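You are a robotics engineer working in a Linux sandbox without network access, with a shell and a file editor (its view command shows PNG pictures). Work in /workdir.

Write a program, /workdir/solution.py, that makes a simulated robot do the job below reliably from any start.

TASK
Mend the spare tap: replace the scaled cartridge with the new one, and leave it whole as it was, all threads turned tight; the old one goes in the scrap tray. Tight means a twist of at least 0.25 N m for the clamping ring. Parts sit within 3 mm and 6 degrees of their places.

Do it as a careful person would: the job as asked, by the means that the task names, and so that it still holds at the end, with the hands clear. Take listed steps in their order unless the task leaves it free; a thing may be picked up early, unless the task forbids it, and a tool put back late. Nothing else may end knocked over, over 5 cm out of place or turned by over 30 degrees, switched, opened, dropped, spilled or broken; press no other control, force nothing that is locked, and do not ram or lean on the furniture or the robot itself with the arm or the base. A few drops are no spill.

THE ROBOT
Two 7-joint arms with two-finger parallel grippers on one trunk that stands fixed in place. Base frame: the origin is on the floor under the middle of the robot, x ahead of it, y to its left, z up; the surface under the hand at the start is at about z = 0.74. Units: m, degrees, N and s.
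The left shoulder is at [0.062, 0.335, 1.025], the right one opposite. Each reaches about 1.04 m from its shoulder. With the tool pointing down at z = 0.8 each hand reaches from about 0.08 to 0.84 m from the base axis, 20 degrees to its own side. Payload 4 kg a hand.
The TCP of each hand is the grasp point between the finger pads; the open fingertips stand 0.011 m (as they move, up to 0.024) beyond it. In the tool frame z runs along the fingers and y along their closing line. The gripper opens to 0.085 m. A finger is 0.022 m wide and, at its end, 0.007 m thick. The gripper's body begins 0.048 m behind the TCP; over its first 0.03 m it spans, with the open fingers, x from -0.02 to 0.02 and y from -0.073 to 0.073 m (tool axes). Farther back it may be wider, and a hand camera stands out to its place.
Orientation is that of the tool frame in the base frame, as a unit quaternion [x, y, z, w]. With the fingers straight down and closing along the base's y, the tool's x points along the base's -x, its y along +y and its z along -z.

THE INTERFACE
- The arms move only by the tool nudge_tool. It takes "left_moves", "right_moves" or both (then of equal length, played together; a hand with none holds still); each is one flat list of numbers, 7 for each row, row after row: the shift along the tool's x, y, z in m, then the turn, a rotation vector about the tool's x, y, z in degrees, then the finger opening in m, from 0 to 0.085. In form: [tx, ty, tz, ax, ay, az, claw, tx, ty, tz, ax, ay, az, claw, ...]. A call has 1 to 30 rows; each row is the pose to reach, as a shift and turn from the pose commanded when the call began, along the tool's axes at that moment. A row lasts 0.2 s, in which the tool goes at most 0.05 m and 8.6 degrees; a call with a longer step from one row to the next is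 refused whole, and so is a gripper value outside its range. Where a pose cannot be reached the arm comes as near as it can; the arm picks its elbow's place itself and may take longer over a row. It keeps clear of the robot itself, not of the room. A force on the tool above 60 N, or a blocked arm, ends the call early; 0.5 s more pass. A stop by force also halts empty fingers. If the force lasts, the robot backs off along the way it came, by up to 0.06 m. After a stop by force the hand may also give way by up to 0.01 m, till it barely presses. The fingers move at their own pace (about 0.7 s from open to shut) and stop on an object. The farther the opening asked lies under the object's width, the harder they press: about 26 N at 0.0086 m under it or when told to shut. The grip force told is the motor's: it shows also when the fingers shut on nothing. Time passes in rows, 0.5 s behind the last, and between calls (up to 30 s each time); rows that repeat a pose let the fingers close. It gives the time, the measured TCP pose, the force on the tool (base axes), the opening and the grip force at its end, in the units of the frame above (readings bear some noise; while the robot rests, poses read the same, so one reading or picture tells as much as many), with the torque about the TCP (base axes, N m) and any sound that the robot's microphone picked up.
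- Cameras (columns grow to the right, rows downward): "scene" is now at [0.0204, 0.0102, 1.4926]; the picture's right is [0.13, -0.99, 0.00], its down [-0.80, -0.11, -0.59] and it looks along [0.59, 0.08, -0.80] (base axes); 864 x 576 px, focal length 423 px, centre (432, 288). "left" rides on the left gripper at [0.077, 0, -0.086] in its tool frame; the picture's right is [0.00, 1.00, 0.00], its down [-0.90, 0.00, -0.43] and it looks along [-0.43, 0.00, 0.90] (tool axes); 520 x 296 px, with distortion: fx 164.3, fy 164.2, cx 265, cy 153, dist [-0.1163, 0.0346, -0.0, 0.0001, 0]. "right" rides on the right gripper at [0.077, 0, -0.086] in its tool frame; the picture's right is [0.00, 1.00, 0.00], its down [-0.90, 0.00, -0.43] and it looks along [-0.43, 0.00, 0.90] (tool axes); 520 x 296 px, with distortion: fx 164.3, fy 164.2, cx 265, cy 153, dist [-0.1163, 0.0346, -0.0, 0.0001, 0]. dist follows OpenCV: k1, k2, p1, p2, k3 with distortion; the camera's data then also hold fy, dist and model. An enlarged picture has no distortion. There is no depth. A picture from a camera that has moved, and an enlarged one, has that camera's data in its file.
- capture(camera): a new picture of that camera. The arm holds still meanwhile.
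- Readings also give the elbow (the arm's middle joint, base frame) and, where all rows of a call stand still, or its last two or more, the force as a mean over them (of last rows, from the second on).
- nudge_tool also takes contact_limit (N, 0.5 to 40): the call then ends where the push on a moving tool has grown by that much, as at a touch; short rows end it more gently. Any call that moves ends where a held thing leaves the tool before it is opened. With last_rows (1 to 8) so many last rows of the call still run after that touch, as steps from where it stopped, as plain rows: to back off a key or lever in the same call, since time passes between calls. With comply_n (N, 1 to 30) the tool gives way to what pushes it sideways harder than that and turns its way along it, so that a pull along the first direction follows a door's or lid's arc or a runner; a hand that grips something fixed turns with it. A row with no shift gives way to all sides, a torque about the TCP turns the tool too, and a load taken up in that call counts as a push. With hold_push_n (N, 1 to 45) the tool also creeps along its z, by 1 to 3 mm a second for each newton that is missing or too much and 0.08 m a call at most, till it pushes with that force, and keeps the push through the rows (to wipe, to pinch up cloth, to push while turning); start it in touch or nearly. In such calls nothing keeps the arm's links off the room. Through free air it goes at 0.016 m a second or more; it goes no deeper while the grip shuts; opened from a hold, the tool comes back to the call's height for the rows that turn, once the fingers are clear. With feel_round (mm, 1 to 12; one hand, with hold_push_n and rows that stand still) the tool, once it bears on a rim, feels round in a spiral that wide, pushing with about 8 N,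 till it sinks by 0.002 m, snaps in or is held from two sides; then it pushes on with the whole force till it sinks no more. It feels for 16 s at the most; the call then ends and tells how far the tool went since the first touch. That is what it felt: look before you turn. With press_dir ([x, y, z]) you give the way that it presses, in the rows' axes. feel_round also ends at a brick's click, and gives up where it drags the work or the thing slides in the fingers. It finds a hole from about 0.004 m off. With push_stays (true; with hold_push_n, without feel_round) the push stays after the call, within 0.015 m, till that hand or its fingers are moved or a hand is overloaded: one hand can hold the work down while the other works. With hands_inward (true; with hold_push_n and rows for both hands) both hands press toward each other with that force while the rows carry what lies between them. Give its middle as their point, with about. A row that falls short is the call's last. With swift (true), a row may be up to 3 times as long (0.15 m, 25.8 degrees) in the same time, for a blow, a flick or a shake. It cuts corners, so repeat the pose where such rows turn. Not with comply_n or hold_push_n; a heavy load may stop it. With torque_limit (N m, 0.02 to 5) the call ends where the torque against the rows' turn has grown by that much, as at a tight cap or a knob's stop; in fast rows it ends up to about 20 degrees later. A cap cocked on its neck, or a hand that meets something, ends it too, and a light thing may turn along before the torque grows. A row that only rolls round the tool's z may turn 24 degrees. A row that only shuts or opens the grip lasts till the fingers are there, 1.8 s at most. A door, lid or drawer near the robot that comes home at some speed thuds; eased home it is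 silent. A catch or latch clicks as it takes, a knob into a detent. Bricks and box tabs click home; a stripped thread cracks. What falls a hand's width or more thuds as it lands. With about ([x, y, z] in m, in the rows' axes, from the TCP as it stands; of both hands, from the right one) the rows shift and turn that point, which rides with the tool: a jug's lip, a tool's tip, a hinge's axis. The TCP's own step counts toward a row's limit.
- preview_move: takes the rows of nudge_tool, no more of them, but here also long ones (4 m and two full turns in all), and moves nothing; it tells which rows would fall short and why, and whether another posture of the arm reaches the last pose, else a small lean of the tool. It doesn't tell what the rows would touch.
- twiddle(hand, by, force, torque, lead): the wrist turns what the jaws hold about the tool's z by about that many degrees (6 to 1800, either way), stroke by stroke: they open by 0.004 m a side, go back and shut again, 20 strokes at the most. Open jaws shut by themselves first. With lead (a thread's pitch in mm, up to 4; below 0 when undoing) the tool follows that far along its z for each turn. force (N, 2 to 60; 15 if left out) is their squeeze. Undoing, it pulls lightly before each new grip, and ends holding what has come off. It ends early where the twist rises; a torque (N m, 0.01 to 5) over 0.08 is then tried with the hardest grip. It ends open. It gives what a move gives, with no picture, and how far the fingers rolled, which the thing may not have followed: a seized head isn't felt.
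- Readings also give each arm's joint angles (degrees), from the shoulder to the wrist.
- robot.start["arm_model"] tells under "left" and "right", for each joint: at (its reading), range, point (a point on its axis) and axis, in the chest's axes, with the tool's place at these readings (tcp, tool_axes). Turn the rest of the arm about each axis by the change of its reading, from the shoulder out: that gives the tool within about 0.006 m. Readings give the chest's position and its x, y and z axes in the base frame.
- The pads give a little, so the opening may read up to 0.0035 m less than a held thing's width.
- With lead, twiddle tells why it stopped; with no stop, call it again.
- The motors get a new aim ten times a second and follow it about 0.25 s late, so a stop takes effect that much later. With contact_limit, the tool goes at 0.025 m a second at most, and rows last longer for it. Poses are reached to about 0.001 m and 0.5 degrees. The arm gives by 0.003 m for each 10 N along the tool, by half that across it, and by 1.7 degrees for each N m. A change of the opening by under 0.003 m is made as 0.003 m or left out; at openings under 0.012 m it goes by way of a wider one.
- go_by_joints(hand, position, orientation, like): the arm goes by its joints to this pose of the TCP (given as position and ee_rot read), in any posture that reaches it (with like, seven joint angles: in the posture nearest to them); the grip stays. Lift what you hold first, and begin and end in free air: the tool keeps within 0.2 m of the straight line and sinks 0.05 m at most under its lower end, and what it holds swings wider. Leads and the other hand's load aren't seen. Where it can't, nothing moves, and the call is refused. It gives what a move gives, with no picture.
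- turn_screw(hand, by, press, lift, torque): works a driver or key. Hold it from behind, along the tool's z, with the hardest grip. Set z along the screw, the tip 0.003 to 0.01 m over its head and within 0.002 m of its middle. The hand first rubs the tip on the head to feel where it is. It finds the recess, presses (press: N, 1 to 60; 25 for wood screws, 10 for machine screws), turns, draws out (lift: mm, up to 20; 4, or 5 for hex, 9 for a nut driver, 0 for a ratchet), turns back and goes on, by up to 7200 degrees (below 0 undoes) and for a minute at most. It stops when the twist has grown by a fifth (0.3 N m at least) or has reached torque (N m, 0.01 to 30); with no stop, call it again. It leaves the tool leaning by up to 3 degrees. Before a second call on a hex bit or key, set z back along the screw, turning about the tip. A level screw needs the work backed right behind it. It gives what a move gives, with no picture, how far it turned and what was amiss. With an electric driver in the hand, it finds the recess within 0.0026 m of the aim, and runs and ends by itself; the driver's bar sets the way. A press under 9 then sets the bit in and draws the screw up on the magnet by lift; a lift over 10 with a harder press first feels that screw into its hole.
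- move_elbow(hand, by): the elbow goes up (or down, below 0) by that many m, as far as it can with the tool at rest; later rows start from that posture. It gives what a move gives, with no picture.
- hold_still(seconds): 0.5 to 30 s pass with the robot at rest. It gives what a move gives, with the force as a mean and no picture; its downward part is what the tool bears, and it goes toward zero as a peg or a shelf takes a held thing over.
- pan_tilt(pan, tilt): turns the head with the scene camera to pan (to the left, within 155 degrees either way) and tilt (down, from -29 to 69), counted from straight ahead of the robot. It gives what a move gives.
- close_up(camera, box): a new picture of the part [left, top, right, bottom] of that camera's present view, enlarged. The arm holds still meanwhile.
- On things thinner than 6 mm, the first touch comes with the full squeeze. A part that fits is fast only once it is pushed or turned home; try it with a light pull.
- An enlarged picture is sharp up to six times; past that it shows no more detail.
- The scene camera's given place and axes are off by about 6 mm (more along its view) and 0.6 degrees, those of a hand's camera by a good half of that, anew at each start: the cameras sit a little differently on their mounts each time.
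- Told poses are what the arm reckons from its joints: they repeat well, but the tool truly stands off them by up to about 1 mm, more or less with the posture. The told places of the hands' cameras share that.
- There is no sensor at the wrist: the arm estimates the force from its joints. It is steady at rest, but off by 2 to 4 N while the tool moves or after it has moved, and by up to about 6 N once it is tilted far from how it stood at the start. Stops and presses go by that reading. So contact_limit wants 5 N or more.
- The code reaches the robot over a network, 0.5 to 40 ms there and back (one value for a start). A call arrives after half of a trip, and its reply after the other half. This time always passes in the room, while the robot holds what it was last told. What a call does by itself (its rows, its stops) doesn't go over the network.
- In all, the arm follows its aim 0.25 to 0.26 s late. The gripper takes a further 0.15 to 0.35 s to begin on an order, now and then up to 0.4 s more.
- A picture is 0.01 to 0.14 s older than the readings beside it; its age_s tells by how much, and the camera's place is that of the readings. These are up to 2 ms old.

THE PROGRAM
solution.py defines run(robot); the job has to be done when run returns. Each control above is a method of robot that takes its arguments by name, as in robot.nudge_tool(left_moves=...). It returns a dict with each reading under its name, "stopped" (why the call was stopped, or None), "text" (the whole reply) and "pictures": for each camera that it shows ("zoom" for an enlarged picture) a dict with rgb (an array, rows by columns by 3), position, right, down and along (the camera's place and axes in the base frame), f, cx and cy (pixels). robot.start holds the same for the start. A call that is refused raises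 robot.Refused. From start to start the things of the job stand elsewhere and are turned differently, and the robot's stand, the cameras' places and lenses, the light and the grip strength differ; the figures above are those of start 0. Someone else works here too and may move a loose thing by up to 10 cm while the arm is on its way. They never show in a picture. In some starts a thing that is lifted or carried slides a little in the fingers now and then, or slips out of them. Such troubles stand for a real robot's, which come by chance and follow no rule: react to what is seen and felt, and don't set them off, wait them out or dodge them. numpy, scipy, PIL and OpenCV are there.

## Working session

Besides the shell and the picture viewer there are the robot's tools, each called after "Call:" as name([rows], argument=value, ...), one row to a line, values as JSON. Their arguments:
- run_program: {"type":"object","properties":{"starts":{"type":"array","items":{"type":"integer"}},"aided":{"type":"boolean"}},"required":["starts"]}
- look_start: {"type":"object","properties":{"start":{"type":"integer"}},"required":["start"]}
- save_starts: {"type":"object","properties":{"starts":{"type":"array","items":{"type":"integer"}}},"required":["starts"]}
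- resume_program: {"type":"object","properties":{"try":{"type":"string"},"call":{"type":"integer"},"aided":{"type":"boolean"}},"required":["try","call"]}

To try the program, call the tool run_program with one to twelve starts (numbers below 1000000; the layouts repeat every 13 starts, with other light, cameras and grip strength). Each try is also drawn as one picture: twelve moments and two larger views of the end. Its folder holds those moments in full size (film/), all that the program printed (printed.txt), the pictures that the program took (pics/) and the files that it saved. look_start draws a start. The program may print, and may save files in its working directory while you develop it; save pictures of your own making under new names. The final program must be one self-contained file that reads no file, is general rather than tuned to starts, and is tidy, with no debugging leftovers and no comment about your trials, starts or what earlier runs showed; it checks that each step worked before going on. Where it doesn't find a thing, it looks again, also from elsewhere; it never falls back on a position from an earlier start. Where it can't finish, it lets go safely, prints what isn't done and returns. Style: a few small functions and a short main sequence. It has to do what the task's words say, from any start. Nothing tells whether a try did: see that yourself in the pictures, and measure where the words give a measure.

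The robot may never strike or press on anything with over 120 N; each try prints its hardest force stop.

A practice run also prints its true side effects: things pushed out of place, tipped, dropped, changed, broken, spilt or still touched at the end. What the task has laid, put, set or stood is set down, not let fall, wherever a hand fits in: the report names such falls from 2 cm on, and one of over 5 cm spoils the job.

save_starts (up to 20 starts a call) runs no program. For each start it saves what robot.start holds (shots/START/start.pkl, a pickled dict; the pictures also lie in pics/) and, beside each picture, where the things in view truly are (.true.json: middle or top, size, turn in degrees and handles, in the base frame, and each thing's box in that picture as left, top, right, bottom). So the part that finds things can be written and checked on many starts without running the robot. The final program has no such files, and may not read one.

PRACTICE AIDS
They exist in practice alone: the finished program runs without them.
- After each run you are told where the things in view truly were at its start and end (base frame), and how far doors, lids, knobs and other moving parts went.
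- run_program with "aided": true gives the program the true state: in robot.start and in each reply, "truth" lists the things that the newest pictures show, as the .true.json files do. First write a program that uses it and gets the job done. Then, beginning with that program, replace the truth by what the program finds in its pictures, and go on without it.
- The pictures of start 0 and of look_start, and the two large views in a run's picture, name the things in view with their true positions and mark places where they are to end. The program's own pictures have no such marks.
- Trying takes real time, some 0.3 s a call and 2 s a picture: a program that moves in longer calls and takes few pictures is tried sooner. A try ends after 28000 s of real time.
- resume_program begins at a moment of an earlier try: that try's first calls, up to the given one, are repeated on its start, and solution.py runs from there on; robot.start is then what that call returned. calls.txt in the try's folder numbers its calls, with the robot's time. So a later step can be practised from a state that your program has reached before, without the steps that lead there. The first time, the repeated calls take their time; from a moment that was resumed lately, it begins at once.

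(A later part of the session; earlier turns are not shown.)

```bash
cd /workdir; cat src/a_geom.py src/b_pic.py src/c_things.py
```

```text
"""Replace the cartridge of a mixer tap.

Things are found by fitting the outlines of simple solid models to the edges in the pictures.
A pose is a 4 x 4 matrix. A thing's frame lies in the middle of its foot, with z up its axis and
x along its lug, arm or spout.
"""
import contextlib
import functools
import itertools

import cv2
import numpy as np
from scipy.ndimage import maximum_filter1d
from scipy.optimize import least_squares
from scipy.spatial import ConvexHull, cKDTree
from scipy.spatial.transform import Rotation

inv, norm = np.linalg.inv, np.linalg.norm


class Mishap(Exception):
    """A step went wrong and may be tried again."""


class OutOfReach(Mishap):
    """The arm fell short of its goal."""


class Stuck(Exception):
    """The job cannot go on."""


# ------------------------------------------------------------------ poses

def pose(at=(0, 0, 0), heading=0.0, tilt=(0, 0, 0)):
    """The pose at a place, turned about z by heading and then by the rotation vector tilt."""
    m = np.eye(4)
    m[:3, :3] = (Rotation.from_rotvec(tilt, degrees=True)
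                 * Rotation.from_euler("z", heading, degrees=True)).as_matrix()
    m[:3, 3] = at
    return m


def up(height):
    return pose((0, 0, height))


def apply(m, points):
    return points @ m[:3, :3].T + m[:3, 3]


def changed(m, change, frame=None):
    """The pose shifted (mm) and turned (degrees) in a frame, or else about its own origin."""
    frame = pose(m[:3, 3]) if frame is None else frame
    return frame @ pose(change[:3] / 1000, tilt=change[3:]) @ inv(frame) @ m


def heading_of(m, axis=0):
    return np.degrees(np.arctan2(m[1, axis], m[0, axis]))


def tilt_of(m):
    return np.degrees(np.arccos(np.clip(m[2, 2], -1, 1)))


def angle_between(a, b):
    return np.degrees(Rotation.from_matrix(a[:3, :3].T @ b[:3, :3]).magnitude())


def gap(a, b):
    """The level distance between two poses."""
    return norm(a[:2, 3] - b[:2, 3])


def wrap(angle):
    return (angle + 180) % 360 - 180


def grid(xs, ys):
    return np.array([(x, y, 0) for x in xs for y in ys], float)


FLIP = pose(tilt=(180, 0, 0))


# ------------------------------------------------------------------ shapes, with sizes in mm

class Solid:
    """A convex piece: its corners, its faces, the pairs of corners joined by a sharp edge,
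    and perhaps a hollow that can be seen through."""

    def __init__(self, corners, edges, hollow=None):
        self.corners, self.hollow = corners, hollow
        self.edges = {tuple(sorted(e)) for e in edges}
        self.faces = np.unique(ConvexHull(corners).equations.round(6), axis=0)

    def distance(self, points):
        """How far outside it the points lie at least; below 0 inside."""
        return (points @ self.faces[:, :3].T + self.faces[:, 3]).max(1)

    def crossing(self, points, eye):
        """Where the lines from the points to the eye enter and leave it, as shares of the way."""
        outside = points @ self.faces[:, :3].T + self.faces[:, 3] + 0.0002
        rate = (eye - points) @ self.faces[:, :3].T + 1e-12
        return np.where(rate < 0, -outside / rate, 0).max(1).clip(0), np.where(rate > 0, -outside / rate, 1).min(1)


def lathe(*rims, smooth=(), sides=36, stretch=(0, 0), hollow=None):
    """A round solid from its sharp rims and its smooth ones, each as (radius, height).
    Stretched, it is a block with rounded corners."""
    angles = (np.arange(sides) + 0.5) * 2 * np.pi / sides
    circle = np.transpose([np.cos(angles), np.sin(angles)])
    corners = [(*(r * way + stretch * np.sign(way)), z) for r, z in rims + smooth for way in circle]
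    edges = [(k * sides + i, k * sides + (i + 1) % sides) for k in range(len(rims)) for i in range(sides)]
    return Solid(np.array(corners) / 1000, edges, hollow)


def box(xs, ys, zs):
    return Solid(np.array(list(itertools.product(xs, ys, zs))) / 1000,
                 [(i, i | bit) for i in range(8) for bit in (1, 2, 4) if not i & bit])


def moved(m, solids):
    return [Solid(apply(m, s.corners), s.edges) for s in solids]


def dotted(ends, eye, spacing):
    """Points along the lines between pairs of ends, evenly as the eye sees them, and the lines' directions."""
    starts, steps = ends[:, 0], ends[:, 1] - ends[:, 0]
    lengths = norm(np.cross(steps, starts - eye), axis=1) / norm(starts - eye, axis=1)
    counts = np.maximum(1, np.round(lengths / spacing)).astype(int)
    shares = np.concatenate([(np.arange(n) + 0.5) / n for n in counts])
    starts, steps = np.repeat(starts, counts, 0), np.repeat(steps, counts, 0)
    return starts + shares[:, None] * steps, steps / norm(steps, axis=1, keepdims=True)


def skin(solids):
    """Points all over the solids' surfaces."""
    points = [s.corners for s in solids]
    for s in solids:
        ranges = [np.linspace(a, b, 2 + int((b - a) / 0.006)) for a, b in zip(s.corners.min(0), s.corners.max(0))]
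        lattice = np.array(list(itertools.product(*ranges)))
        depth = -s.distance(lattice)
        points.append(lattice[(depth > -1e-5) & (depth < 0.004)])
    return np.concatenate(points)


def room(solids, m, points):
    """How far the solids, in that pose, keep clear of the points."""
    local, corners = apply(inv(m), points), np.concatenate([s.corners for s in solids])
    local = local[((local > corners.min(0) - 0.02) & (local < corners.max(0) + 0.02)).all(1)]
    return min(s.distance(local).min(initial=0.02) for s in solids)


def hidden(solids, points, eye):
    """Which of the points one of the solids hides from the eye."""
    covered = np.zeros(len(points), bool)
    for s in solids:
        enters, leaves = s.crossing(points, eye)
        opens, closes = s.hollow.crossing(points, eye) if s.hollow else (1, 0)
        covered |= (enters < leaves) & ((enters < opens) | (closes < leaves))
    return covered


def outline(solids, eye, spacing):
    """Points and directions of the edges and silhouettes that are seen from the eye."""
    ends = []
    for s in solids:
        rays = s.corners - eye
        view = Rotation.align_vectors([[0, 0, 1]], [rays.mean(0)])[0].apply(rays)
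        silhouette = ConvexHull(view[:, :2] / view[:, 2:]).simplices
        ends.append(s.corners[list(s.edges | {tuple(sorted(e)) for e in silhouette})])
    points, ways = dotted(np.concatenate(ends), eye, spacing)
    seen = ~hidden(solids, points, eye)
    return points[seen], ways[seen]


# ------------------------------------------------------------------ pictures

def camera_pose(shot):
    m = pose(shot["position"])
    m[:3, :3] = Rotation.from_matrix(np.transpose([shot["right"], shot["down"], shot["along"]])).as_matrix()
    return m


def edges_of(rgb):
    """Thin edges as complex numbers: the length is their strength, the angle twice their normal's."""
    soft = cv2.GaussianBlur(rgb.astype(np.float32), (0, 0), 1.3)
    gx, gy = (cv2.Sobel(soft, -1, *d) for d in ((1, 0), (0, 1)))
    gx, gy = (g - 0.5 * g.mean(2, keepdims=True) for g in (gx, gy))
    twice = ((gx + 1j * gy) ** 2).sum(2)
    slope = np.sqrt(twice) * 40
    floor = np.clip(2 * np.percentile(abs(slope), 25), 100, 200)
    thin = cv2.Canny(slope.real.astype(np.int16), slope.imag.astype(np.int16), floor, floor, L2gradient=True)
    return (thin > 0) * twice / (abs(twice) + (floor / 20) ** 2)


def colours_of(rgb):
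    hue, saturation, _ = cv2.split(cv2.cvtColor(cv2.blur(rgb, (3, 3)).astype(np.float32), cv2.COLOR_RGB2HSV))
    masks = {"red": (abs(wrap(hue - 2)) < 14) & (saturation > 0.33),
             "brass": (abs(hue - 45) < 20) & (saturation > np.where(hue > 50, 0.35, 0.58)),
             "blue": (abs(hue - 220) < 25) & (saturation > 0.4)}
    return {**masks, "plain": ~np.any(list(masks.values()), 0), "tan": (abs(hue - 36) < 16) & (abs(saturation - 0.45) < 0.17)}


class Picture:
    """A picture without distortion. Places in it are complex numbers: column + 1j * row."""

    def __init__(self, shot, mount_error=np.eye(4)):
        self.call, self.told, self.holder = STATE["pic"], camera_pose(shot), None  #dev
        self.rgb, self.camera = shot["rgb"], camera_pose(shot) @ mount_error
        self.f, self.centre = shot["f"], complex(shot["cx"] - 0.5, shot["cy"] - 0.5)
        self.edges, self.colours = edges_of(shot["rgb"]), colours_of(shot["rgb"])
        self.blurred = {}
        self.hand = self.screens = []

    def pixels(self, points):
        seen = apply(inv(self.camera), points)
        return (seen[..., 0] + 1j * seen[..., 1]) / np.maximum(seen[..., 2], 1e-3) * self.f + self.centre

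    def scale(self, points):
        """Pixels to the metre at these points."""
        return self.f / norm(points.reshape(-1, 3).mean(0) - self.camera[:3, 3])

    def normals(self, points, ways):
        run = self.pixels(points + 1e-4 * ways) - self.pixels(points)
        return 1j * run / (abs(run) + 1e-12)

    def colour(self, name, points):
        return sample(self.colours[name].astype(np.float32), np.atleast_2d(self.pixels(points)))

    def shows(self, points):
        """Which of the points lie within the picture, and which of those nothing screens."""
        at, (rows, columns) = self.pixels(points), self.edges.shape
        within = (at.real > 0) & (at.real < columns) & (at.imag > 0) & (at.imag < rows)
        return within, within & ~hidden(self.screens, points, self.camera[:3, 3])

    def cover(self, points, margin):
        """The patch in which these points are seen, widened by a margin in pixels."""
        at, mask = self.pixels(points), np.zeros(self.edges.shape, np.uint8)
        cv2.fillConvexPoly(mask, cv2.convexHull(np.transpose([at.real, at.imag]).astype(np.int32)), 1)
        return cv2.dilate(mask, np.ones((2 * margin + 1,) * 2)) > 0

    def blank(self, points):
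        """Rub out the edges where these points are seen."""
        self.edges[self.cover(points, 2)] = 0
        self.blurred = {}

    def strength(self, at, normals, blur):
        """How nearly each place lies on an edge with that normal, up to 1."""
        blur = max(1, round(blur))
        if blur not in self.blurred:
            edges = self.edges * abs(self.edges) if blur > 2 else self.edges
            parts = np.dstack([edges.real, edges.imag]).astype(np.float32)
            self.blurred[blur] = cv2.GaussianBlur(parts, (0, 0), blur) * blur * 2.5
        found, wanted = sample(self.blurred[blur], at), normals ** 2
        return np.minimum(found[..., 0] * wanted.real + found[..., 1] * wanted.imag, 1)

    def outline(self, solids, m, spacing=0.0015):
        """The part of the outline that this picture shows, and the number of its points with nothing screened."""
        points, ways = outline(solids, apply(inv(m), self.camera[:3, 3]), spacing)
        points, ways = apply(m, points), ways @ m[:3, :3].T
        within, clear = self.shows(points)
        return points[clear], ways[clear], within.sum()

    def support(self, solids, m, shifts, grain):
        """For each shift of the pose, how many of the outline's points lie on edges; and out of how many."""
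        points, ways, shown = self.outline(solids, m, max(grain, 0.0015))
        count, every = len(points), 1 + len(points) // 200 if len(shifts) > 1 else 1
        if count < 10:
            return np.zeros(len(shifts)), count, shown
        points, ways = points[::every], ways[::every]
        strength = self.strength(self.pixels(points + shifts[:, None]), self.normals(points, ways), grain * self.scale(points))
        return strength.mean(1) * count, count, shown

    def misses(self, solids, m, reach):
        """Pairs the outline with the edges within reach; gives the misses (mm) as a function of the pose."""
        points, ways, _ = self.outline(solids, m)
        if not len(points):
            return lambda _: []
        normals, scale, offsets = self.normals(points, ways), self.scale(points), np.linspace(-1, 1, 25)
        probes = self.pixels(points)[:, None] + normals[:, None] * offsets * max(reach * scale, 2)
        strength = self.strength(probes, normals[:, None], 1) * np.exp(-1.5 * offsets ** 2)
        goals = probes[np.arange(len(points)), strength.argmax(1)]
        weights, own = strength.max(1).clip(0) * 1000 / scale, apply(inv(m), points)
        return lambda new: weights * ((self.pixels(apply(new, own)) - goals) / normals).real


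def sample(image, at):
    return cv2.remap(image, at.real.astype(np.float32), at.imag.astype(np.float32), cv2.INTER_LINEAR)


def match_of(pictures, solids, m, shifts=np.zeros((1, 3)), grain=0.0004):
    """For each shift of the pose, the share of the outline that lies on edges."""
    supported, clear, shown = map(sum, zip(*(p.support(solids, m, shifts, grain) for p in pictures)))
    return supported / max(clear, 0.6 * shown, 50 * len(pictures))


def refine(pictures, solids, m, reach, spread, frame):
    """The pose near m that suits the edges best; spread tells how far each shift and turn may be off."""
    def residuals(y):
        new = changed(m, y * spread, frame)
        return np.concatenate([y, *(miss(new) for miss in misses)])

    x = np.zeros(6)
    for within in np.geomspace(reach, 0.0007, 6):
        misses = [p.misses(solids, changed(m, x * spread, frame), within) for p in pictures]
        x = least_squares(residuals, x, method="lm", max_nfev=14).x
    return changed(m, x * spread, frame)


def best_of(found):
    return max(found, key=lambda f: f[0], default=(0, None))


def fit(pictures, solids, guesses, radius, spread, grain=0.0015, frame=None):
    """(match, pose) of the best fit. Each guess is slid about within the radius in steps of grain,
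    and the best few are refined."""
    steps = np.arange(-round(radius / grain), round(radius / grain) + 1) * grain
    shifts, rough = grid(steps, steps), []
    for m in guesses:
        match = match_of(pictures, solids, m, shifts, grain)
        for _ in range(2):
            best = match.argmax()
            rough.append((match[best], pose(shifts[best]) @ m))
            match[norm(shifts - shifts[best], axis=1) < 3 * grain] = -1
    rough.sort(key=lambda r: -r[0])
    fine = [refine(pictures, solids, m, 1.7 * grain, spread, frame) for _, m in rough[:min(3 + len(guesses) // 40, 12)]]
    return best_of((match_of(pictures, solids, m)[0], m) for m in fine)


FLAT = np.array([10, 10, 0, 0, 0, 10])
UNEVEN = np.array([10, 10, 2, 4, 4, 10])
IN_HAND = np.array([3, 0.3, 2, 0.3, 3, 3])
ON_MOUNT = np.array([5, 5, 5, 0.4, 0.4, 0.4])


# ------------------------------------------------------------------ the things of the job

UPRIGHT, ON_SIDE, UPSIDE_DOWN = np.eye(4), pose(tilt=(0, -90, 0)), pose(tilt=(0, 180, 0))
SLANTS = [pose(tilt=(0, -angle, 0)) for angle in (28, 48, 68, 112, 132, 152)]


class Thing:
    """faces: in how many directions it looks the same; paint: points at which its colour shows;
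    rests: how it can lie on a floor; leans: how it can lie propped up on something."""
    rests, leans = [UPRIGHT], []

    def __init__(self, name, solids, colour="plain", faces=2):
        self.name, self.solids, self.colour, self.faces = name, solids, colour, faces
        self.skin = self.paint = skin(solids)
        self.middle = (self.skin.min(0) + self.skin.max(0)) / 2
        self.pose, self.lost = None, True

    def place(self):
        return apply(self.pose, self.middle)

    def foot(self, m):
        """The height of its lowest point in that pose."""
        return apply(m, self.skin)[:, 2].min()

    def rested(self, m, floor):
        return up(floor - self.foot(m)) @ m

    def attitudes(self, tilt):
        """Its poses on a floor with that tilt, turned every way, with its middle over the origin."""
        period = 360 / self.faces if abs(tilt[2, 2]) > 0.99 and self.faces > 2 else 360
        return [self.rested(pose(heading=heading) @ tilt @ pose(-self.middle), 0)
                for heading in np.arange(0, period, 12 if period == 360 else 30)]

    def tipped(self, m, angle):
        """The pose tipped to every side, as if one edge were propped up."""
        ways = np.linspace(0, 2 * np.pi, max(6, angle // 3), endpoint=False)
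        tips = [np.array([0, 0, 0, np.cos(way), np.sin(way), 0]) * angle for way in ways]
        return [self.rested(changed(m, tip, pose(apply(m, self.middle))), self.foot(m)) for tip in tips]


class Part(Thing):
    """A part of the tap. seat: its foot's height in the tap; entry: how far above that it has to be lined up;
    tips: the height of the fingertips that hold it from above;
    pinches: where it can be held, the usual place first, as (frame, length along that frame's z, width, faces);
    heavy: its centre of mass; stands: the poses on a floor in which it can be let go."""

    def __init__(self, name, solids, colour, paint, seat, entry, tips, pinches, heavy, faces=12,
                 rests=(UPRIGHT, ON_SIDE, UPSIDE_DOWN), leans=SLANTS):
        super().__init__(name, solids, colour, faces)
        self.paint = lathe((paint[0], paint[1]), (paint[0], paint[1] + 1)).corners
        self.seat, self.entry, self.tips, self.pinches, self.width = seat, entry, tips, pinches, pinches[0][2]
        self.rests, self.leans, self.heavy = rests, leans, np.array(heavy)
        spins = [pose(heading=spin) for spin in range(0, 360, 15)]
        askew = [self.rested(pose(tilt=(0, -angle, 0)) @ spin, 0) for angle in (30, 45, 58) for spin in spins]
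        self.stands = np.array([self.rested(tilt @ spin, 0) for tilt in rests for spin in spins[:None if tilt is ON_SIDE else 1]]
                               + [m for m in askew if self.rights_itself(m)])

    def rights_itself(self, m):
        """Whether it rests on its foot's rim in this pose, which leans toward -x, and would tip back upright."""
        rim = apply(m, self.solids[0].corners)
        lowest = rim[rim[:, 2].argmin()]
        return lowest[2] < 0.001 and apply(m, self.heavy)[0] > lowest[0] + 0.0025


def cartridge(name, colour):
    solids = [lathe((17.5, 0), (17.5, 36)), lathe((12.5, 50), smooth=((12.5, 36), (11.5, 51))),
              box((-4.4, 4.4), (-4.4, 4.4), (51, 71)), box((17, 20.3), (-2.3, 2.3), (28, 36))]
    pinches = [(up(0.053), 0.018, 0.009, 24), (up(0.037), 0.013, 0.025, 24), (up(0), 0.036, 0.035, 24)]
    return Part(name, solids, colour, paint=(9, 42), seat=0.092, entry=0.036, tips=0.0525, pinches=pinches,
                heavy=(0, 0, 0.028), faces=4, rests=(UPRIGHT, ON_SIDE), leans=SLANTS[:-1])


def lever():
    root = pose((0.02, 0, 0.0187), tilt=(0, 87, 0))
    solids = [lathe((21.7, 0), (7.5, 0), (18.7, 25.2), smooth=((21.7, 20.5), (9, 25.8))),
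              *moved(root, [box((-2.25, 2.25), (-7, 7), (0, 65))])]
    leans = [pose(tilt=(0, pitch, 0)) @ pose(tilt=(roll, 0, 0))
             for roll in range(0, 360, 45) for pitch in (-22, 0, 25) if pitch or roll % 90]
    return Part("lever", solids, "plain", paint=(14, 15), seat=0.144, entry=0.019, tips=0.0015,
                pinches=[(up(0), 0.0205, 0.044, 24), (root, 0.065, 0.014, 2)], heavy=(0.006, 0, 0.014), faces=2,
                rests=(UPRIGHT, pose(tilt=(90, 8, 8)), pose(tilt=(-90, 8, -8)), UPSIDE_DOWN), leans=leans)


def shroud():
    solids = [lathe((26.5, 0), (26.5, 19), (13.2, 27), (24.5, 0), hollow=lathe((25, -1), (25, 18), (13.7, 27.5)))]
    return Part("shroud", solids, "plain", paint=(19, 20), seat=0.116, entry=0.017, tips=0.0015,
                pinches=[(up(0), 0.019, 0.053, 24)], heavy=(0, 0, 0.015))


def ring():
    solids = [lathe((23.2, 0), (23.2, 15), (13, 15), (20.8, 0), hollow=lathe((21.3, -1), (21.3, 9), (13.5, 15.5)))]
    return Part("clamping ring", solids, "brass", paint=(16.5, 12), seat=0.118, entry=0.012, tips=0.0015,
                pinches=[(up(0), 0.015, 0.0475, 24)], heavy=(0, 0, 0.0095))


def tap():
    spout = moved(pose((0, 0, 0.062), tilt=(0, 79, 0)), [lathe(smooth=((10.5, 20), (10.5, 128)), sides=24)])
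    return Thing("tap", [box((-64.7, 105), (-61.7, 61.7), (0, 27)), lathe((26.5, 27), (26.5, 116.5)),
                         lathe((20.4, 116.5), (20.4, 128), (18.6, 128)), *spout], faces=1)


def tray():
    floor, whole = box((-46, 46), (-56, 56), (1, 4)), lathe((13, 0), (13, 24), (10.5, 24), sides=24, stretch=(37, 47))
    thing = Thing("scrap tray", [floor, whole])
    thing.skin = thing.skin[(abs(thing.skin[:, :2]) > (0.045, 0.055)).any(1) | (thing.skin[:, 2] < 0.005)]
    return thing


def board():
    return Thing("board", [box((-265, 265), (-135, 135), (0, 8))], "red")


def leaflet():
    """The room that is left for the leaflet behind the board, in the board's frame."""
    return Thing("leaflet", moved(pose((0, 0.155, 0), tilt=(-12, 0, 0)), [box((-350, 350), (0, 1), (0, 275))]))
```

```bash
cd /workdir; cat src/d_arm.py src/e_job.py
```

```text
# ------------------------------------------------------------------ an arm

WIDE, UPPER_ARM, FOREARM, WRIST = 0.085, 0.421, 0.315, 0.31


def fingertips(opening):
    """How far the fingertips stand beyond the TCP."""
    return np.interp(opening, [0.025, 0.045, 0.053, 0.07, WIDE], [0.0238, 0.022, 0.0208, 0.017, 0.011])


@functools.cache
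def hand_shape(opening):
    """The hand's solids in the tool frame, the wrist and camera last, and points all over them."""
    half, tip = opening * 500, fingertips(opening) * 1000
    solids = [box((-wide, wide), (side * half, side * (half + thick)), (start, end))
              for side in (-1, 1)
              for wide, thick, start, end in ((11, 7, tip - 38, tip), (11, 14, tip - 38, tip - 16), (14, 31, -48, tip - 38))]
    solids += [box((-20, 20), (-half - 31, half + 31), (-78, -48)), lathe((45, -78), (55, -160), (55, -360), sides=24),
               box((30, 102), (-62, 62), (-125, -80))]
    return solids, skin(solids)


def open_pads():
    """The plates and rubber pads of the wide open fingers, in the tool frame."""
    profile = [(-11, -25), (11, -25), (11, 8.5), (7.4, 12.1), (-7.4, 12.1), (-11, 8.5)]
    edges = [(k + i, k + (i + 1) % 6) for k in (0, 6) for i in range(6)] + [(0, 6), (1, 7)]
    return [Solid(np.array([(x, side * y, z) for y in faces for x, z in profile]) / 1000, edges)
            for side in (-1, 1) for faces in ((42.4, 43.8), (43.8, 48.7))]


class Arm:
    """One arm. Its heading is the direction in which its camera stands out."""

    def __init__(self, job, side):
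        self.job, self.side, self.sign = job, side, 1 if side == "left" else -1
        self.shoulder = np.array([0.06, 0.33 * self.sign, 1.025])
        self.lens = job.reply["pictures"][side]
        self.mount, self.mount_error = inv(self.pose) @ camera_pose(self.lens), np.eye(4)
        self.opening = WIDE
        self.part = self.hold = self.held_width = self.stand = None

    def read(self, name):
        return self.job.reply[f"{self.side}_{name}"]

    @property
    def pose(self):
        return pose(self.read("position"), tilt=Rotation.from_quat(self.read("ee_rot")).as_rotvec(degrees=True))

    @property
    def wrist(self):
        """The last joint's angle, counted as a roll about the tool's z."""
        return self.read("joint angles")[6] * self.sign

    def bearing(self, place):
        return np.degrees(np.arctan2(*(place - self.shoulder)[1::-1]))

    def stretch(self, place):
        """From the shoulder to the wrist, with the hand pointing down at a place."""
        return place + (0, 0, WRIST) - self.shoulder

    def over(self, place, heading=None):
        """The hand pointing down at a place, by default with the wrist at ease."""
        return pose(place, self.bearing(place) - 60 * self.sign if heading is None else heading) @ FLIP

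    def wrist_angles(self, m):
        """The last three joints' angles at a pose with the elbow up, or None out of reach."""
        x, y, z = reach = apply(m, np.array([0, 0, -WRIST])) - self.shoulder
        length = norm(reach)
        if not 0.25 < length < 0.728 or np.hypot(x, y) < 0.2 or y * self.sign < -0.53:
            return None
        slope = np.arccos(z / length) + np.arccos((FOREARM ** 2 + length ** 2 - UPPER_ARM ** 2) / (2 * FOREARM * length))
        forearm = Rotation.from_euler("ZY", [np.arctan2(y, x), slope])
        swing, bend, twist = (forearm.inv() * Rotation.from_matrix(m[:3, :3])).as_euler("ZYZ", degrees=True)
        return swing, bend, wrap(twist + 180)

    def strain(self, m):
        """How far from ease the wrist is at a pose; infinite if it should not go there."""
        swing, bend, twist = self.wrist_angles(m) or (0, 0, 0)
        return abs(twist - 60 * self.sign) + abs(swing) if abs(swing) < 100 and 20 < bend < 114 and abs(twist) < 150 else np.inf

    def straightens(self, m):
        """Whether the hand comes in line with the forearm at a pose, so that the wrist may flip over."""
        swing, bend, _ = self.wrist_angles(m) or (0, 90, 0)
        return bend < 18 or abs(swing) > 105

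    def unwind(self):
        """Rise well above everything and go by the joints to the posture of the start."""
        self.move(up(max(0, 1.1 - self.pose[2, 3])) @ self.pose)
        start = {name: self.job.robot.start[f"{self.side}_{name}"] for name in ("position", "ee_rot", "joint angles")}
        self.job.reply = self.job.robot.go_by_joints(hand=self.side, position=[*start["position"][:2], 1.15],
                                                     orientation=start["ee_rot"], like=start["joint angles"])
        log_move(self, self.pose, {"unwind": 1})  #dev
        self.check_hold()

    def raise_elbow(self):
        """Long turns of the hand drag the elbow sideways; bring it back up."""
        across = np.cross((0, 0, 1), apply(self.pose, np.array([0, 0, -WRIST])) - self.shoulder)
        if abs((self.read("elbow") - self.shoulder) @ across) > 0.08 * norm(across):
            self.job.reply = self.job.robot.move_elbow(hand=self.side, by=0.3)
            log_move(self, self.pose, {"elbow": 1})  #dev
            self.check_hold()

    def path(self, goal, step):
        """Poses from here to the goal, rolling the way that the wrist allows."""
        start = self.pose
        change = inv(start) @ goal
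        turn = Rotation.from_matrix(change[:3, :3])
        roll = np.degrees(2 * np.arctan2(*turn.as_quat()[2:]))
        swing = (turn * Rotation.from_euler("z", -roll, degrees=True)).as_rotvec(degrees=True)
        angles = self.wrist_angles(goal)
        wanted = 0 if abs(wrap(roll)) < 20 else (angles[2] if angles else 0) - self.wrist
        roll = wanted + wrap(roll - wanted)
        count = 1 + int(max(norm(change[:3, 3]) / step, np.hypot(roll, norm(swing)) / 8))
        return [start @ pose(change[:3, 3] * s, roll * s, swing * s) for s in np.linspace(0, 1, count + 1)]

    def follow(self, poses, **options):
        """Go from the first pose through the others. Tells whether something stopped the arm."""
        for first in range(0, len(poses) - 1, 30):
            rows = [inv(poses[first]) @ m for m in poses[first + 1:first + 31]]
            moves = [float(v) for m in rows for v in
                     (*m[:3, 3], *Rotation.from_matrix(m[:3, :3]).as_rotvec(degrees=True), self.opening)]
            self.job.reply = self.job.robot.nudge_tool(**{f"{self.side}_moves": moves}, **options)
            self.job.snapped |= "heard: snap" in self.job.reply["text"]
            log_move(self, poses[-1], options)  #dev
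            self.check_hold()
            if self.job.reply["stopped"]:
                return True
        return False

    def check_hold(self):
        if self.part:
            part, self.part.pose = self.part, self.pose @ self.hold
            if self.read("width") < 0.004 or "left the tool" in (self.job.reply["stopped"] or ""):
                part.lost = True
                self.grip(self.held_width + 0.02)
                raise Mishap(f"the {part.name} slipped out of the hand")

    def move(self, goal, step=0.025, **options):
        return self.follow(self.path(goal, step), **options)

    def feel(self, goal, force=6):
        """Move slowly. Tells whether the hand touched something on the way."""
        return self.move(goal, 0.004, contact_limit=force)

    def line_up(self, goal):
        """Come down to the goal in steps, each of which makes up for the last one's error."""
        for height in (0.008, 0.003, 0):
            self.move(up(height) @ goal)

    def roll(self, angle, step=22, **options):
        """Turn about the tool's z alone; clockwise, seen from above, when pointing down."""
        count = 1 + int(abs(angle) / step)
        return self.follow([pose(heading=a) for a in np.linspace(0, angle, count + 1)], **options)

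    def stay(self, rows=1, **options):
        return self.follow([np.eye(4)] * (rows + 1), **options)

    def grip(self, opening):
        self.opening, self.part = min(round(opening, 3), WIDE), None
        self.stay()

    def let_go(self):
        """Open the fingers and lift them clear."""
        self.grip(self.read("width") + 0.02)
        self.move(self.pose @ up(-0.045))

    def look(self, points, margin=0.0):
        """An enlarged picture of these points and a level margin round them, once the arm has settled."""
        self.job.reply = self.job.robot.hold_still(seconds=0.5)
        self.check_hold()
        seen = apply(inv(self.pose @ self.mount), (points[:, None] + grid(*[(-margin, margin)] * 2)).reshape(-1, 3))
        rays = seen[:, :2] / np.maximum(seen[:, 2:], 0.03)
        squares = (rays ** 2).sum(1, keepdims=True).clip(0, 2)
        bend = 1 + self.lens["dist"][0] * squares + self.lens["dist"][1] * squares ** 2
        at = rays * bend * self.lens["f"] + (self.lens["cx"], self.lens["cy"])
        picture = Picture(self.job.close_up(self.side, at, self.lens), self.mount_error)
        picture.hand = moved(self.pose, hand_shape(round(max(self.read("width"), 0), 3))[0][:-2])
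        picture.holder = self.pose, self.read('width')  #dev
        return picture

    def learn_camera(self):
        """Learn how the hand's camera truly sits from how it sees the open fingers."""
        pads = open_pads()
        picture = self.look(apply(self.pose, np.concatenate([pad.corners for pad in pads])))
        match, m = fit([picture], pads, [self.pose @ up(z) for z in (-0.008, -0.004, 0, 0.004, 0.008)], 0.009, ON_MOUNT)
        log_pads(self, picture, pads, match, m)  #dev
        if match < 0.4:
            raise Mishap(f"the {self.side} hand's fingers were not seen")
        self.mount_error = self.mount_error @ inv(picture.camera) @ self.pose @ inv(m) @ picture.camera


# ------------------------------------------------------------------ what is known of the bench

class Job:
    def __init__(self, robot):
        self.robot, self.reply = robot, robot.start
        self.arms = [Arm(self, "left"), Arm(self, "right")]
        self.arm = self.busy = None
        self.table, self.snapped, self.taken = 0.74, False, []
        self.bench = self.first_view = None
        self.board, self.tap, self.tray, self.leaflet = board(), tap(), tray(), leaflet()
        self.lever, self.shroud, self.ring = lever(), shroud(), ring()
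        self.old, self.new = cartridge("scaled cartridge", "tan"), cartridge("new cartridge", "blue")
        self.parts = [self.lever, self.shroud, self.ring, self.old, self.new]
        self.things = [self.board, self.tap, self.tray, self.leaflet, *self.parts]
        self.fitted = {part: up(part.seat) for part in (self.old, self.ring, self.shroud, self.lever)}

    def close_up(self, camera, pixels, whole):
        size = np.array(whole["rgb"].shape[1::-1])
        low = np.clip(pixels.min(0) - 8, 0, size - 50)
        high = np.clip(pixels.max(0) + 8, low + 50, size)
        return self.robot.close_up(camera=camera, box=[int(v) for v in (*low, *high)])["pictures"]["zoom"]

    def shape(self, thing):
        """A thing's solids; the tap's include the parts fitted to it."""
        parts = self.fitted.items() if thing is self.tap else ()
        return thing.solids + [s for part, m in parts for s in moved(m, part.solids)]

    def note(self, thing, m):
        thing.pose, thing.lost = m, False
        for part, seat in self.fitted.items() if thing is self.tap else ():
            part.pose, part.lost = m @ seat, False

    def others(self, thing):
        return [t for t in self.things if t is not thing and not t.lost]

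    def obstacles(self, without, above):
        """Points on all other things, as far as they rise above a height."""
        points = np.concatenate([apply(t.pose, t.skin) for t in self.others(without)] + [np.full((1, 3), 9)])
        return cKDTree(points[points[:, 2] > above])

    def floor_under(self, places, without=None):
        """The height of the surface under each place."""
        heights = np.full(len(places), self.table)
        for thing in (self.board, self.tray, self.tap):
            if thing is not without and not thing.lost:
                deck, local = thing.solids[0].corners, apply(inv(thing.pose), places)
                heights[((local > deck.min(0)) & (local < deck.max(0)))[:, :2].all(1)] = thing.pose[2, 3] + deck[:, 2].max()
        return heights

    def floors(self, place, doubt, without=None):
        """The heights of the surfaces that may lie under a place."""
        return sorted(set(self.floor_under(place + grid((-doubt, 0, doubt), (-doubt, 0, doubt)), without)))

    def in_tray(self, part):
        return (abs(apply(inv(self.tray.pose), part.place())) < (0.045, 0.055, 0.05)).all()

    def on_axis(self, part):
        """Whether the part is in or on top of the tap."""
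        return gap(part.pose, self.tap.pose) < 0.02 and part.pose[2, 3] > self.tap.pose[2, 3] + 0.07


def clearance(obstacles, points):
    return min(obstacles.query(points, distance_upper_bound=0.05)[0].min(), 0.05)


def arc(job, arm, goal):
    """Poses from here to the goal, raised as far as the things in the way demand."""
    obstacles = job.obstacles(arm.part, job.table + 0.015)
    body = [hand_shape(round(max(opening, 0), 3))[1] for opening in (arm.read("width"), arm.opening)[:1 if arm.part else 2]]
    body = np.concatenate(body + ([apply(arm.hold, arm.part.skin)] if arm.part else []))
    line, needed = arm.path(goal, 0.025), []
    for m in line:
        points = apply(m, body)
        rise = max(0, job.table + 0.03 - points[:, 2].min())
        while clearance(obstacles, points + (0, 0, rise)) < 0.012 or rise < 0.2 and arm.straightens(up(rise) @ m):
            rise += 0.005
        needed.append(m[2, 3] + rise)
    ridge = np.minimum(np.maximum.accumulate(needed), np.maximum.accumulate(needed[::-1])[::-1])
    ridge, poses = maximum_filter1d(ridge, 5), line[:1]
    for m, height in zip([line[0], *line, line[-1]], [ridge[0], *ridge, needed[-1]]):
        climb = height - poses[-1][2, 3]
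        poses += [up(h - m[2, 3]) @ m for h in np.linspace(height - climb, height, 2 + int(abs(climb) / 0.025))[1:]]
    return poses


def travel(job, arm, goal):
    """Go to the goal, or as near above it as is clear. The other arm makes way first."""
    if job.busy not in (arm, None):
        rest(job, job.busy)
    job.busy, poses = arm, arc(job, arm, goal)
    inject(job, arm, poses)  #dev
    if arm.follow(poses):
        raise Mishap("the arm met something on its way")
    arm.raise_elbow()
    if norm(arm.pose[:3, 3] - poses[-1][:3, 3]) > 0.006:
        arm.move(poses[-1])
    if norm(arm.pose[:3, 3] - poses[-1][:3, 3]) > 0.015:
        arm.unwind()
        raise OutOfReach("the arm did not get there")


def rest(job, arm):
    travel(job, arm, arm.over(arm.shoulder + (0.3, 0, 0.06)))
    job.busy = None
```

```bash
cd /workdir; cat src/f_find.py
```

```text
# ------------------------------------------------------------------ finding things

SEEN, SURE = 0.33, 0.43


def judge(job, pictures, thing, guesses, radius, spread, grain=0.0015, frame=None):
    """(match, pose) of a thing in pictures. Its colour must show there, and counts if it is a telling one."""
    others = [s for t in job.others(thing) if t not in (job.tray, job.board)
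              and not (thing is job.tap and t in job.fitted) for s in moved(t.pose, t.solids)]
    for picture in pictures:
        picture.screens = picture.hand + others
    match, m = fit(pictures, job.shape(thing), guesses, radius, spread, grain, frame)
    points = apply(m, thing.paint)
    paint = np.concatenate([p.colour(thing.colour, points)[0, p.shows(points)[1]] for p in pictures])
    share = paint.mean() if len(paint) else 0.5
    log_fit(job, pictures, thing, match, m, share, (guesses, radius, spread, grain, frame))  #dev
    if thing.colour == "plain":
        return match * (share >= 0.5), m
    if thing is job.ring and tilt_of(m) < 90:
        match -= max(0, np.mean([roughness(picture, m) for picture in pictures]) - 0.25)
    return (match + 0.1 * share) * (share > 0.15), m


def roughness(picture, m):
    """How much of the way round the ring's flange shows edges, as the ring's inside would."""
    rims = apply(m, np.array([lathe((radius, 15), (radius, 16)).corners[:36] for radius in np.linspace(15.5, 19.5, 7)]))
    normals = picture.normals(rims, np.cross(m[:3, 2], rims - m[:3, 3]) * 50)
    edges = picture.strength(picture.pixels(rims), normals, 1).max(0)
    return np.mean(edges * picture.shows(rims[3])[1])


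def look_at(job, arm, thing):
    """A picture of a thing; of the tap, its top and the block behind it."""
    if thing is job.tap:
        return arm.look(apply(thing.pose, np.array([(0, 0, 0.09), (0, 0, 0.17)])), 0.04)
    return arm.look(apply(thing.pose, thing.skin[::9]), 0.012)


def measure(job, pictures, thing, guesses, radius, grain=0.0015):
    """(match, pose) of a thing, taken to rest as guessed unless the pictures tell otherwise."""
    match, m = judge(job, pictures, thing, guesses, radius, FLAT, grain)
    if thing in job.parts and match > SEEN / 2:
        better, n = judge(job, pictures, thing, [m, *thing.tipped(m, 10)], 0.0045, UNEVEN)
        if better > match + 0.08 and (abs(n[2, 3] - m[2, 3]) > 0.005 or abs(tilt_of(n) - tilt_of(m)) > 4):
            m = n
        match = max(match, better - 0.05)
    return match, m


def confirm(job, picture, thing, radius=0.012):
    """Measure a thing near where it is thought to be."""
    match, m = measure(job, [picture], thing, [thing.pose], radius)
    if match < SEEN:
        thing.lost = True
        raise Mishap(f"the {thing.name} is not where it was")
    job.note(thing, m)


def viewpoints(job, arm, place, height):
    """Up to three poses at a height from which the hand's camera sees a place: from above, then as unlike as can be."""
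    obstacles, tap = job.obstacles(None, height - 0.06), [] if job.tap.lost else moved(job.tap.pose, job.tap.solids)
    options, chosen = [], []
    for heading, slope in itertools.product(range(0, 360, 30), (-0.2, 0, 0.3, 0.6)):
        aside = slope * (height - arm.mount[2, 3] - place[2])
        m = arm.over(np.array([*place[:2], height]), heading) @ pose((aside - arm.mount[0, 3], 0, 0))
        eye = (m @ arm.mount)[:3, 3]
        if arm.strain(m) < np.inf and clearance(obstacles, apply(m, hand_shape(WIDE)[1])) > 0.014:
            options.append((m, eye, 0.1 * hidden(tap, place + grid((-0.02, 0.02), (-0.02, 0.02)), eye).sum() + arm.strain(m) / 3000))
    for _ in range(3 if options else 0):
        chosen.append(min(options, key=lambda o: o[2] - min((norm(o[1] - eye) for _, eye, _ in chosen), default=-gap(pose(o[1]), pose(place)))))
    return [m for m, _, _ in chosen]


def views(job, place, reach, count=3, height=0.235):
    """Pictures of a place from several sides, by the hand in use if it gets there, with the known parts rubbed out."""
    arms = sorted(job.arms, key=lambda arm: (arm.strain(arm.over(place + (0, 0, 0.05))) == np.inf, arm is not (job.busy or job.arm)))
    for arm in arms:
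        if poses := viewpoints(job, arm, place, job.table + height)[:count]:
            break
    arm.opening, pictures = arm.opening if arm.part else WIDE, []
    for m in poses:
        with contextlib.suppress(OutOfReach):
            travel(job, arm, m)
            pictures.append(arm.look(place + [(0, 0, -0.02), (0, 0, 0.04)], reach))
    for picture, part in itertools.product(pictures, job.parts):
        if not part.lost and not job.on_axis(part):
            picture.blank(apply(part.pose, part.skin))
    return pictures


def find(job, pictures, thing, cells):
    """(match, pose) of a thing within 3 cm of one of these places, however it lies."""
    patch, props = grid(*[np.linspace(-0.04, 0.04, 30)] * 2), job.obstacles(thing, job.table + 0.02)
    cells = [cell for cell in cells if any(p.colour(thing.colour, cell + patch).mean() > 0.01 for p in pictures)]
    spots = [pose((*cell[:2], floor)) for cell in cells for floor in job.floors(cell, 0.03, thing)]
    propped = [spot for spot in spots if props.query(spot[:3, 3])[0] < 0.055]
    groups = [[spot @ m for m in thing.attitudes(tilt) for spot in spots] for tilt in thing.rests]
    groups.append([spot @ m for tilt in thing.leans for m in thing.attitudes(tilt) for spot in propped])
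    return best_of(measure(job, pictures, thing, guesses, 0.03, 0.003) for guesses in groups if guesses)


def find_on_tap(job, pictures, part):
    """(match, pose) of a part that has fallen onto the tap's top."""
    upright = [job.tap.pose @ up(part.seat + rise) for rise in np.arange(0.002, 0.04, 0.006)]
    tipped = [n for m in upright for angle in (15, 30, 55) for n in part.tipped(m, angle)]
    return best_of([judge(job, pictures, part, upright, 0.006, UNEVEN), judge(job, pictures, part, tipped, 0.02, UNEVEN, 0.002)])


def overview(job):
    """An enlarged picture of the bench from the head's camera, with the hands out of the way."""
    if job.busy:
        rest(job, job.busy)
    return Picture(job.close_up("scene", *job.bench))


def slope_of(image):
    return norm(np.dstack([cv2.Sobel(image, -1, *d) for d in ((1, 0), (0, 1))]), axis=2)


def changes(job):
    """Places where the head's camera sees edges that were not there at first, though no part is known to be there."""
    first = job.first_view
    before, now = (np.log(cv2.GaussianBlur(p.rgb.astype(np.float32), (0, 0), 1.5) + 20) for p in (first, overview(job)))
    change = (np.minimum(slope_of(now), slope_of(now - before)) > 0.28).astype(np.float32)
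    known = [apply(m, part.skin) for part in job.parts for m in [job.tap.pose @ up(part.seat)] + [part.pose] * (not part.lost)]
    for points in known + [apply(arm.pose, hand_shape(WIDE)[1]) for arm in job.arms]:
        change[first.cover(points, 8)] = 0
    places = apply(job.board.pose, grid(np.arange(-0.42, 0.42, 0.004), np.arange(-0.33, 0.16, 0.004)))
    places[:, 2] = job.floor_under(places) + 0.015
    share = sample(cv2.GaussianBlur(change, (0, 0), 0.015 * first.scale(places)), first.pixels(places)[None])[0]
    log_changes(job, before, now, change)  #dev
    while share.max() > 0.25:
        place = places[share.argmax()]
        log(f"CHANGE {place} {share.max():.2f}")  #dev
        share[norm(places - place, axis=1) < 0.04] = 0
        yield place


def suspects(job, thing):
    """Places where a lost thing may be, likeliest first; in the end the whole bench is looked over."""
    last = (job.board if thing.pose is None else thing).place()
    if thing in job.parts:
        yield from itertools.islice(changes(job), 4)
    yield np.array([*last[:2], job.table + 0.025])
    if thing in job.parts:
        yield apply(job.tap.pose, np.array([0, 0, 0.145]))
    tiles = apply(job.board.pose, grid(np.arange(-0.4, 0.41, 0.2), np.arange(-0.35, 0.06, 0.2)) + (0, 0, 0.025))
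    for tile in sorted(tiles, key=lambda tile: norm(tile - last)):
        match, m = find(job, views(job, tile, 0.17, 1), thing, tile + grid(*[np.arange(-0.09, 0.1, 0.06)] * 2))
        if match > SEEN:
            yield apply(m, thing.middle)


def search(job, thing):
    """Look for a thing place by place. A doubtful find is taken only if no better one turns up."""
    match, m = 0, None
    for count, place in enumerate(suspects(job, thing)):
        on_tap, pictures = place[2] > job.table + 0.12, views(job, place, 0.03 + norm(thing.middle - thing.skin, axis=1).max())
        found = find_on_tap(job, pictures, thing) if on_tap and pictures else find(job, pictures, thing, [place])
        log_find(job, pictures, thing, place, found)  #dev
        match, m = best_of([(match, m), found])
        if match > max(SURE - 0.03 * count, SEEN):
            return job.note(thing, m)
    raise Stuck(f"the {thing.name} was not found")


def find_lug(job, part):
    """Look straight down on a standing cartridge from close by, and turn its pose so that x points to its lug."""
    part.lost, lug = True, grid((0.019, 0.0195), (-0.001, 0, 0.001)) + (0, 0, 0.036)
    for height in (0.12, 0.17, 0.235):
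        if pictures := views(job, part.place(), 0.025, 1, part.pose[2, 3] - job.table + height):
            match, m = judge(job, pictures, part, [part.pose @ pose(heading=h) for h in range(0, 90, 10)], 0.0045, FLAT)
            if match > SEEN:
                m = max((m @ pose(heading=h) for h in range(0, 360, 90)),
                        key=lambda n: pictures[0].colour(part.colour, apply(n, lug)).mean())
                log_lug(job, pictures, part, m, lug)  #dev
                return job.note(part, m)
    raise Mishap(f"the {part.name}'s lug was not seen")


def biggest_patch(picture, colour, height):
    """Where the biggest patch of a colour lies on a level plane: its outline's points, or None."""
    xs, ys = np.arange(0.2, 1.0, 0.003), np.arange(-0.7, 0.7, 0.003)
    mask = picture.colour(colour, (grid(xs, ys) + (0, 0, height)).reshape(len(xs), len(ys), 3)) > 0.5
    mask = cv2.morphologyEx(mask.astype(np.uint8), cv2.MORPH_OPEN, np.ones((3, 3)))
    mask = cv2.morphologyEx(mask, cv2.MORPH_CLOSE, np.ones((25, 25)))
    patches = cv2.findContours(mask, cv2.RETR_EXTERNAL, cv2.CHAIN_APPROX_NONE)[0]
    if patches:
        columns, rows = max(patches, key=cv2.contourArea)[:, 0].T
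        return np.transpose([xs[rows], ys[columns]]).astype(np.float32)


def find_board(job):
    for pan in (None, 0, 25, -25):
        if pan is not None:
            job.reply = job.robot.pan_tilt(pan=pan, tilt=50)
        shot = job.robot.capture(camera="scene")["pictures"]["scene"]
        patch = biggest_patch(Picture(shot), "red", job.table + 0.008)
        if patch is not None:
            middle, sides, angle = cv2.minAreaRect(patch)
            if abs(max(sides) - 0.53) < 0.08:
                heading = (angle + 90 * (sides[1] > sides[0])) % 180 - 180
                for thing in (job.board, job.leaflet):
                    job.note(thing, pose((*middle, job.table), heading))
                return shot
    raise Stuck("the work board was not found")


def survey(job):
    """Find the board, tap, tray and new cartridge roughly, with the head's camera."""
    for arm in job.arms:
        rest(job, arm)
        arm.learn_camera()
    shot = find_board(job)
    at = Picture(shot).pixels(apply(job.board.pose, grid((-0.36, 0.36), (-0.33, 0.3))))
    job.bench = np.transpose([at.real, at.imag]), shot
    job.first_view = picture = overview(job)
    for thing, turn in ((job.tap, 360), (job.tray, 180)):
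        guesses = [job.board.pose @ pose((x, 0, 0.008), h) for x in (-0.13, 0.13) for h in range(0, turn, 15)]
        match, m = judge(job, [picture], thing, guesses, 0.13, FLAT, 0.004)
        if match > 0.2:
            job.note(thing, m)
            picture.blank(apply(m, thing.skin))
    patch = biggest_patch(picture, "blue", job.table + 0.025)
    if patch is not None:
        job.new.pose = pose((*patch.mean(0), job.table))
    for thing in (job.tap, job.tray):
        if thing.lost:
            search(job, thing)
    job.arm = min(job.arms, key=lambda arm: max(norm(arm.stretch(job.tap.pose[:3, 3] + (0, 0, 0.21))),
                                                norm(arm.stretch(job.tray.pose[:3, 3] + (0, 0, 0.08))) - 0.02))


def measure_tap(job):
    """Find the tap exactly with the working hand's camera, and feel how high it is."""
    arm, tap = job.arm, job.tap
    rough = tap.pose

    def above(height):
        return arm.over(apply(tap.pose, np.array([0, 0, 0.17 + fingertips(0) + height])))

    if tap.lost:
        search(job, tap)
    arm.opening = 0.0
    travel(job, arm, above(0.035))
    confirm(job, look_at(job, arm, tap), tap, 0.04)
    arm.move(above(0.015))
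    if not arm.feel(above(-0.015)):
        raise Mishap("the tap's top was not felt")
    rise = arm.pose[2, 3] - above(0)[2, 3]
    log(f"rise {rise:.4f} tcp z {arm.pose[2, 3]:.4f}")  #dev
    arm.let_go()
    job.table += rise
    job.note(tap, up(rise) @ tap.pose)
    if gap(tap.pose, rough) < 0.04:
        shift = pose(tap.pose[:3, 3] - rough[:3, 3])
        job.first_view.camera = shift @ job.first_view.camera
        for thing in (job.board, job.leaflet, job.tray, job.new):
            thing.pose = None if thing.pose is None else shift @ thing.pose
```

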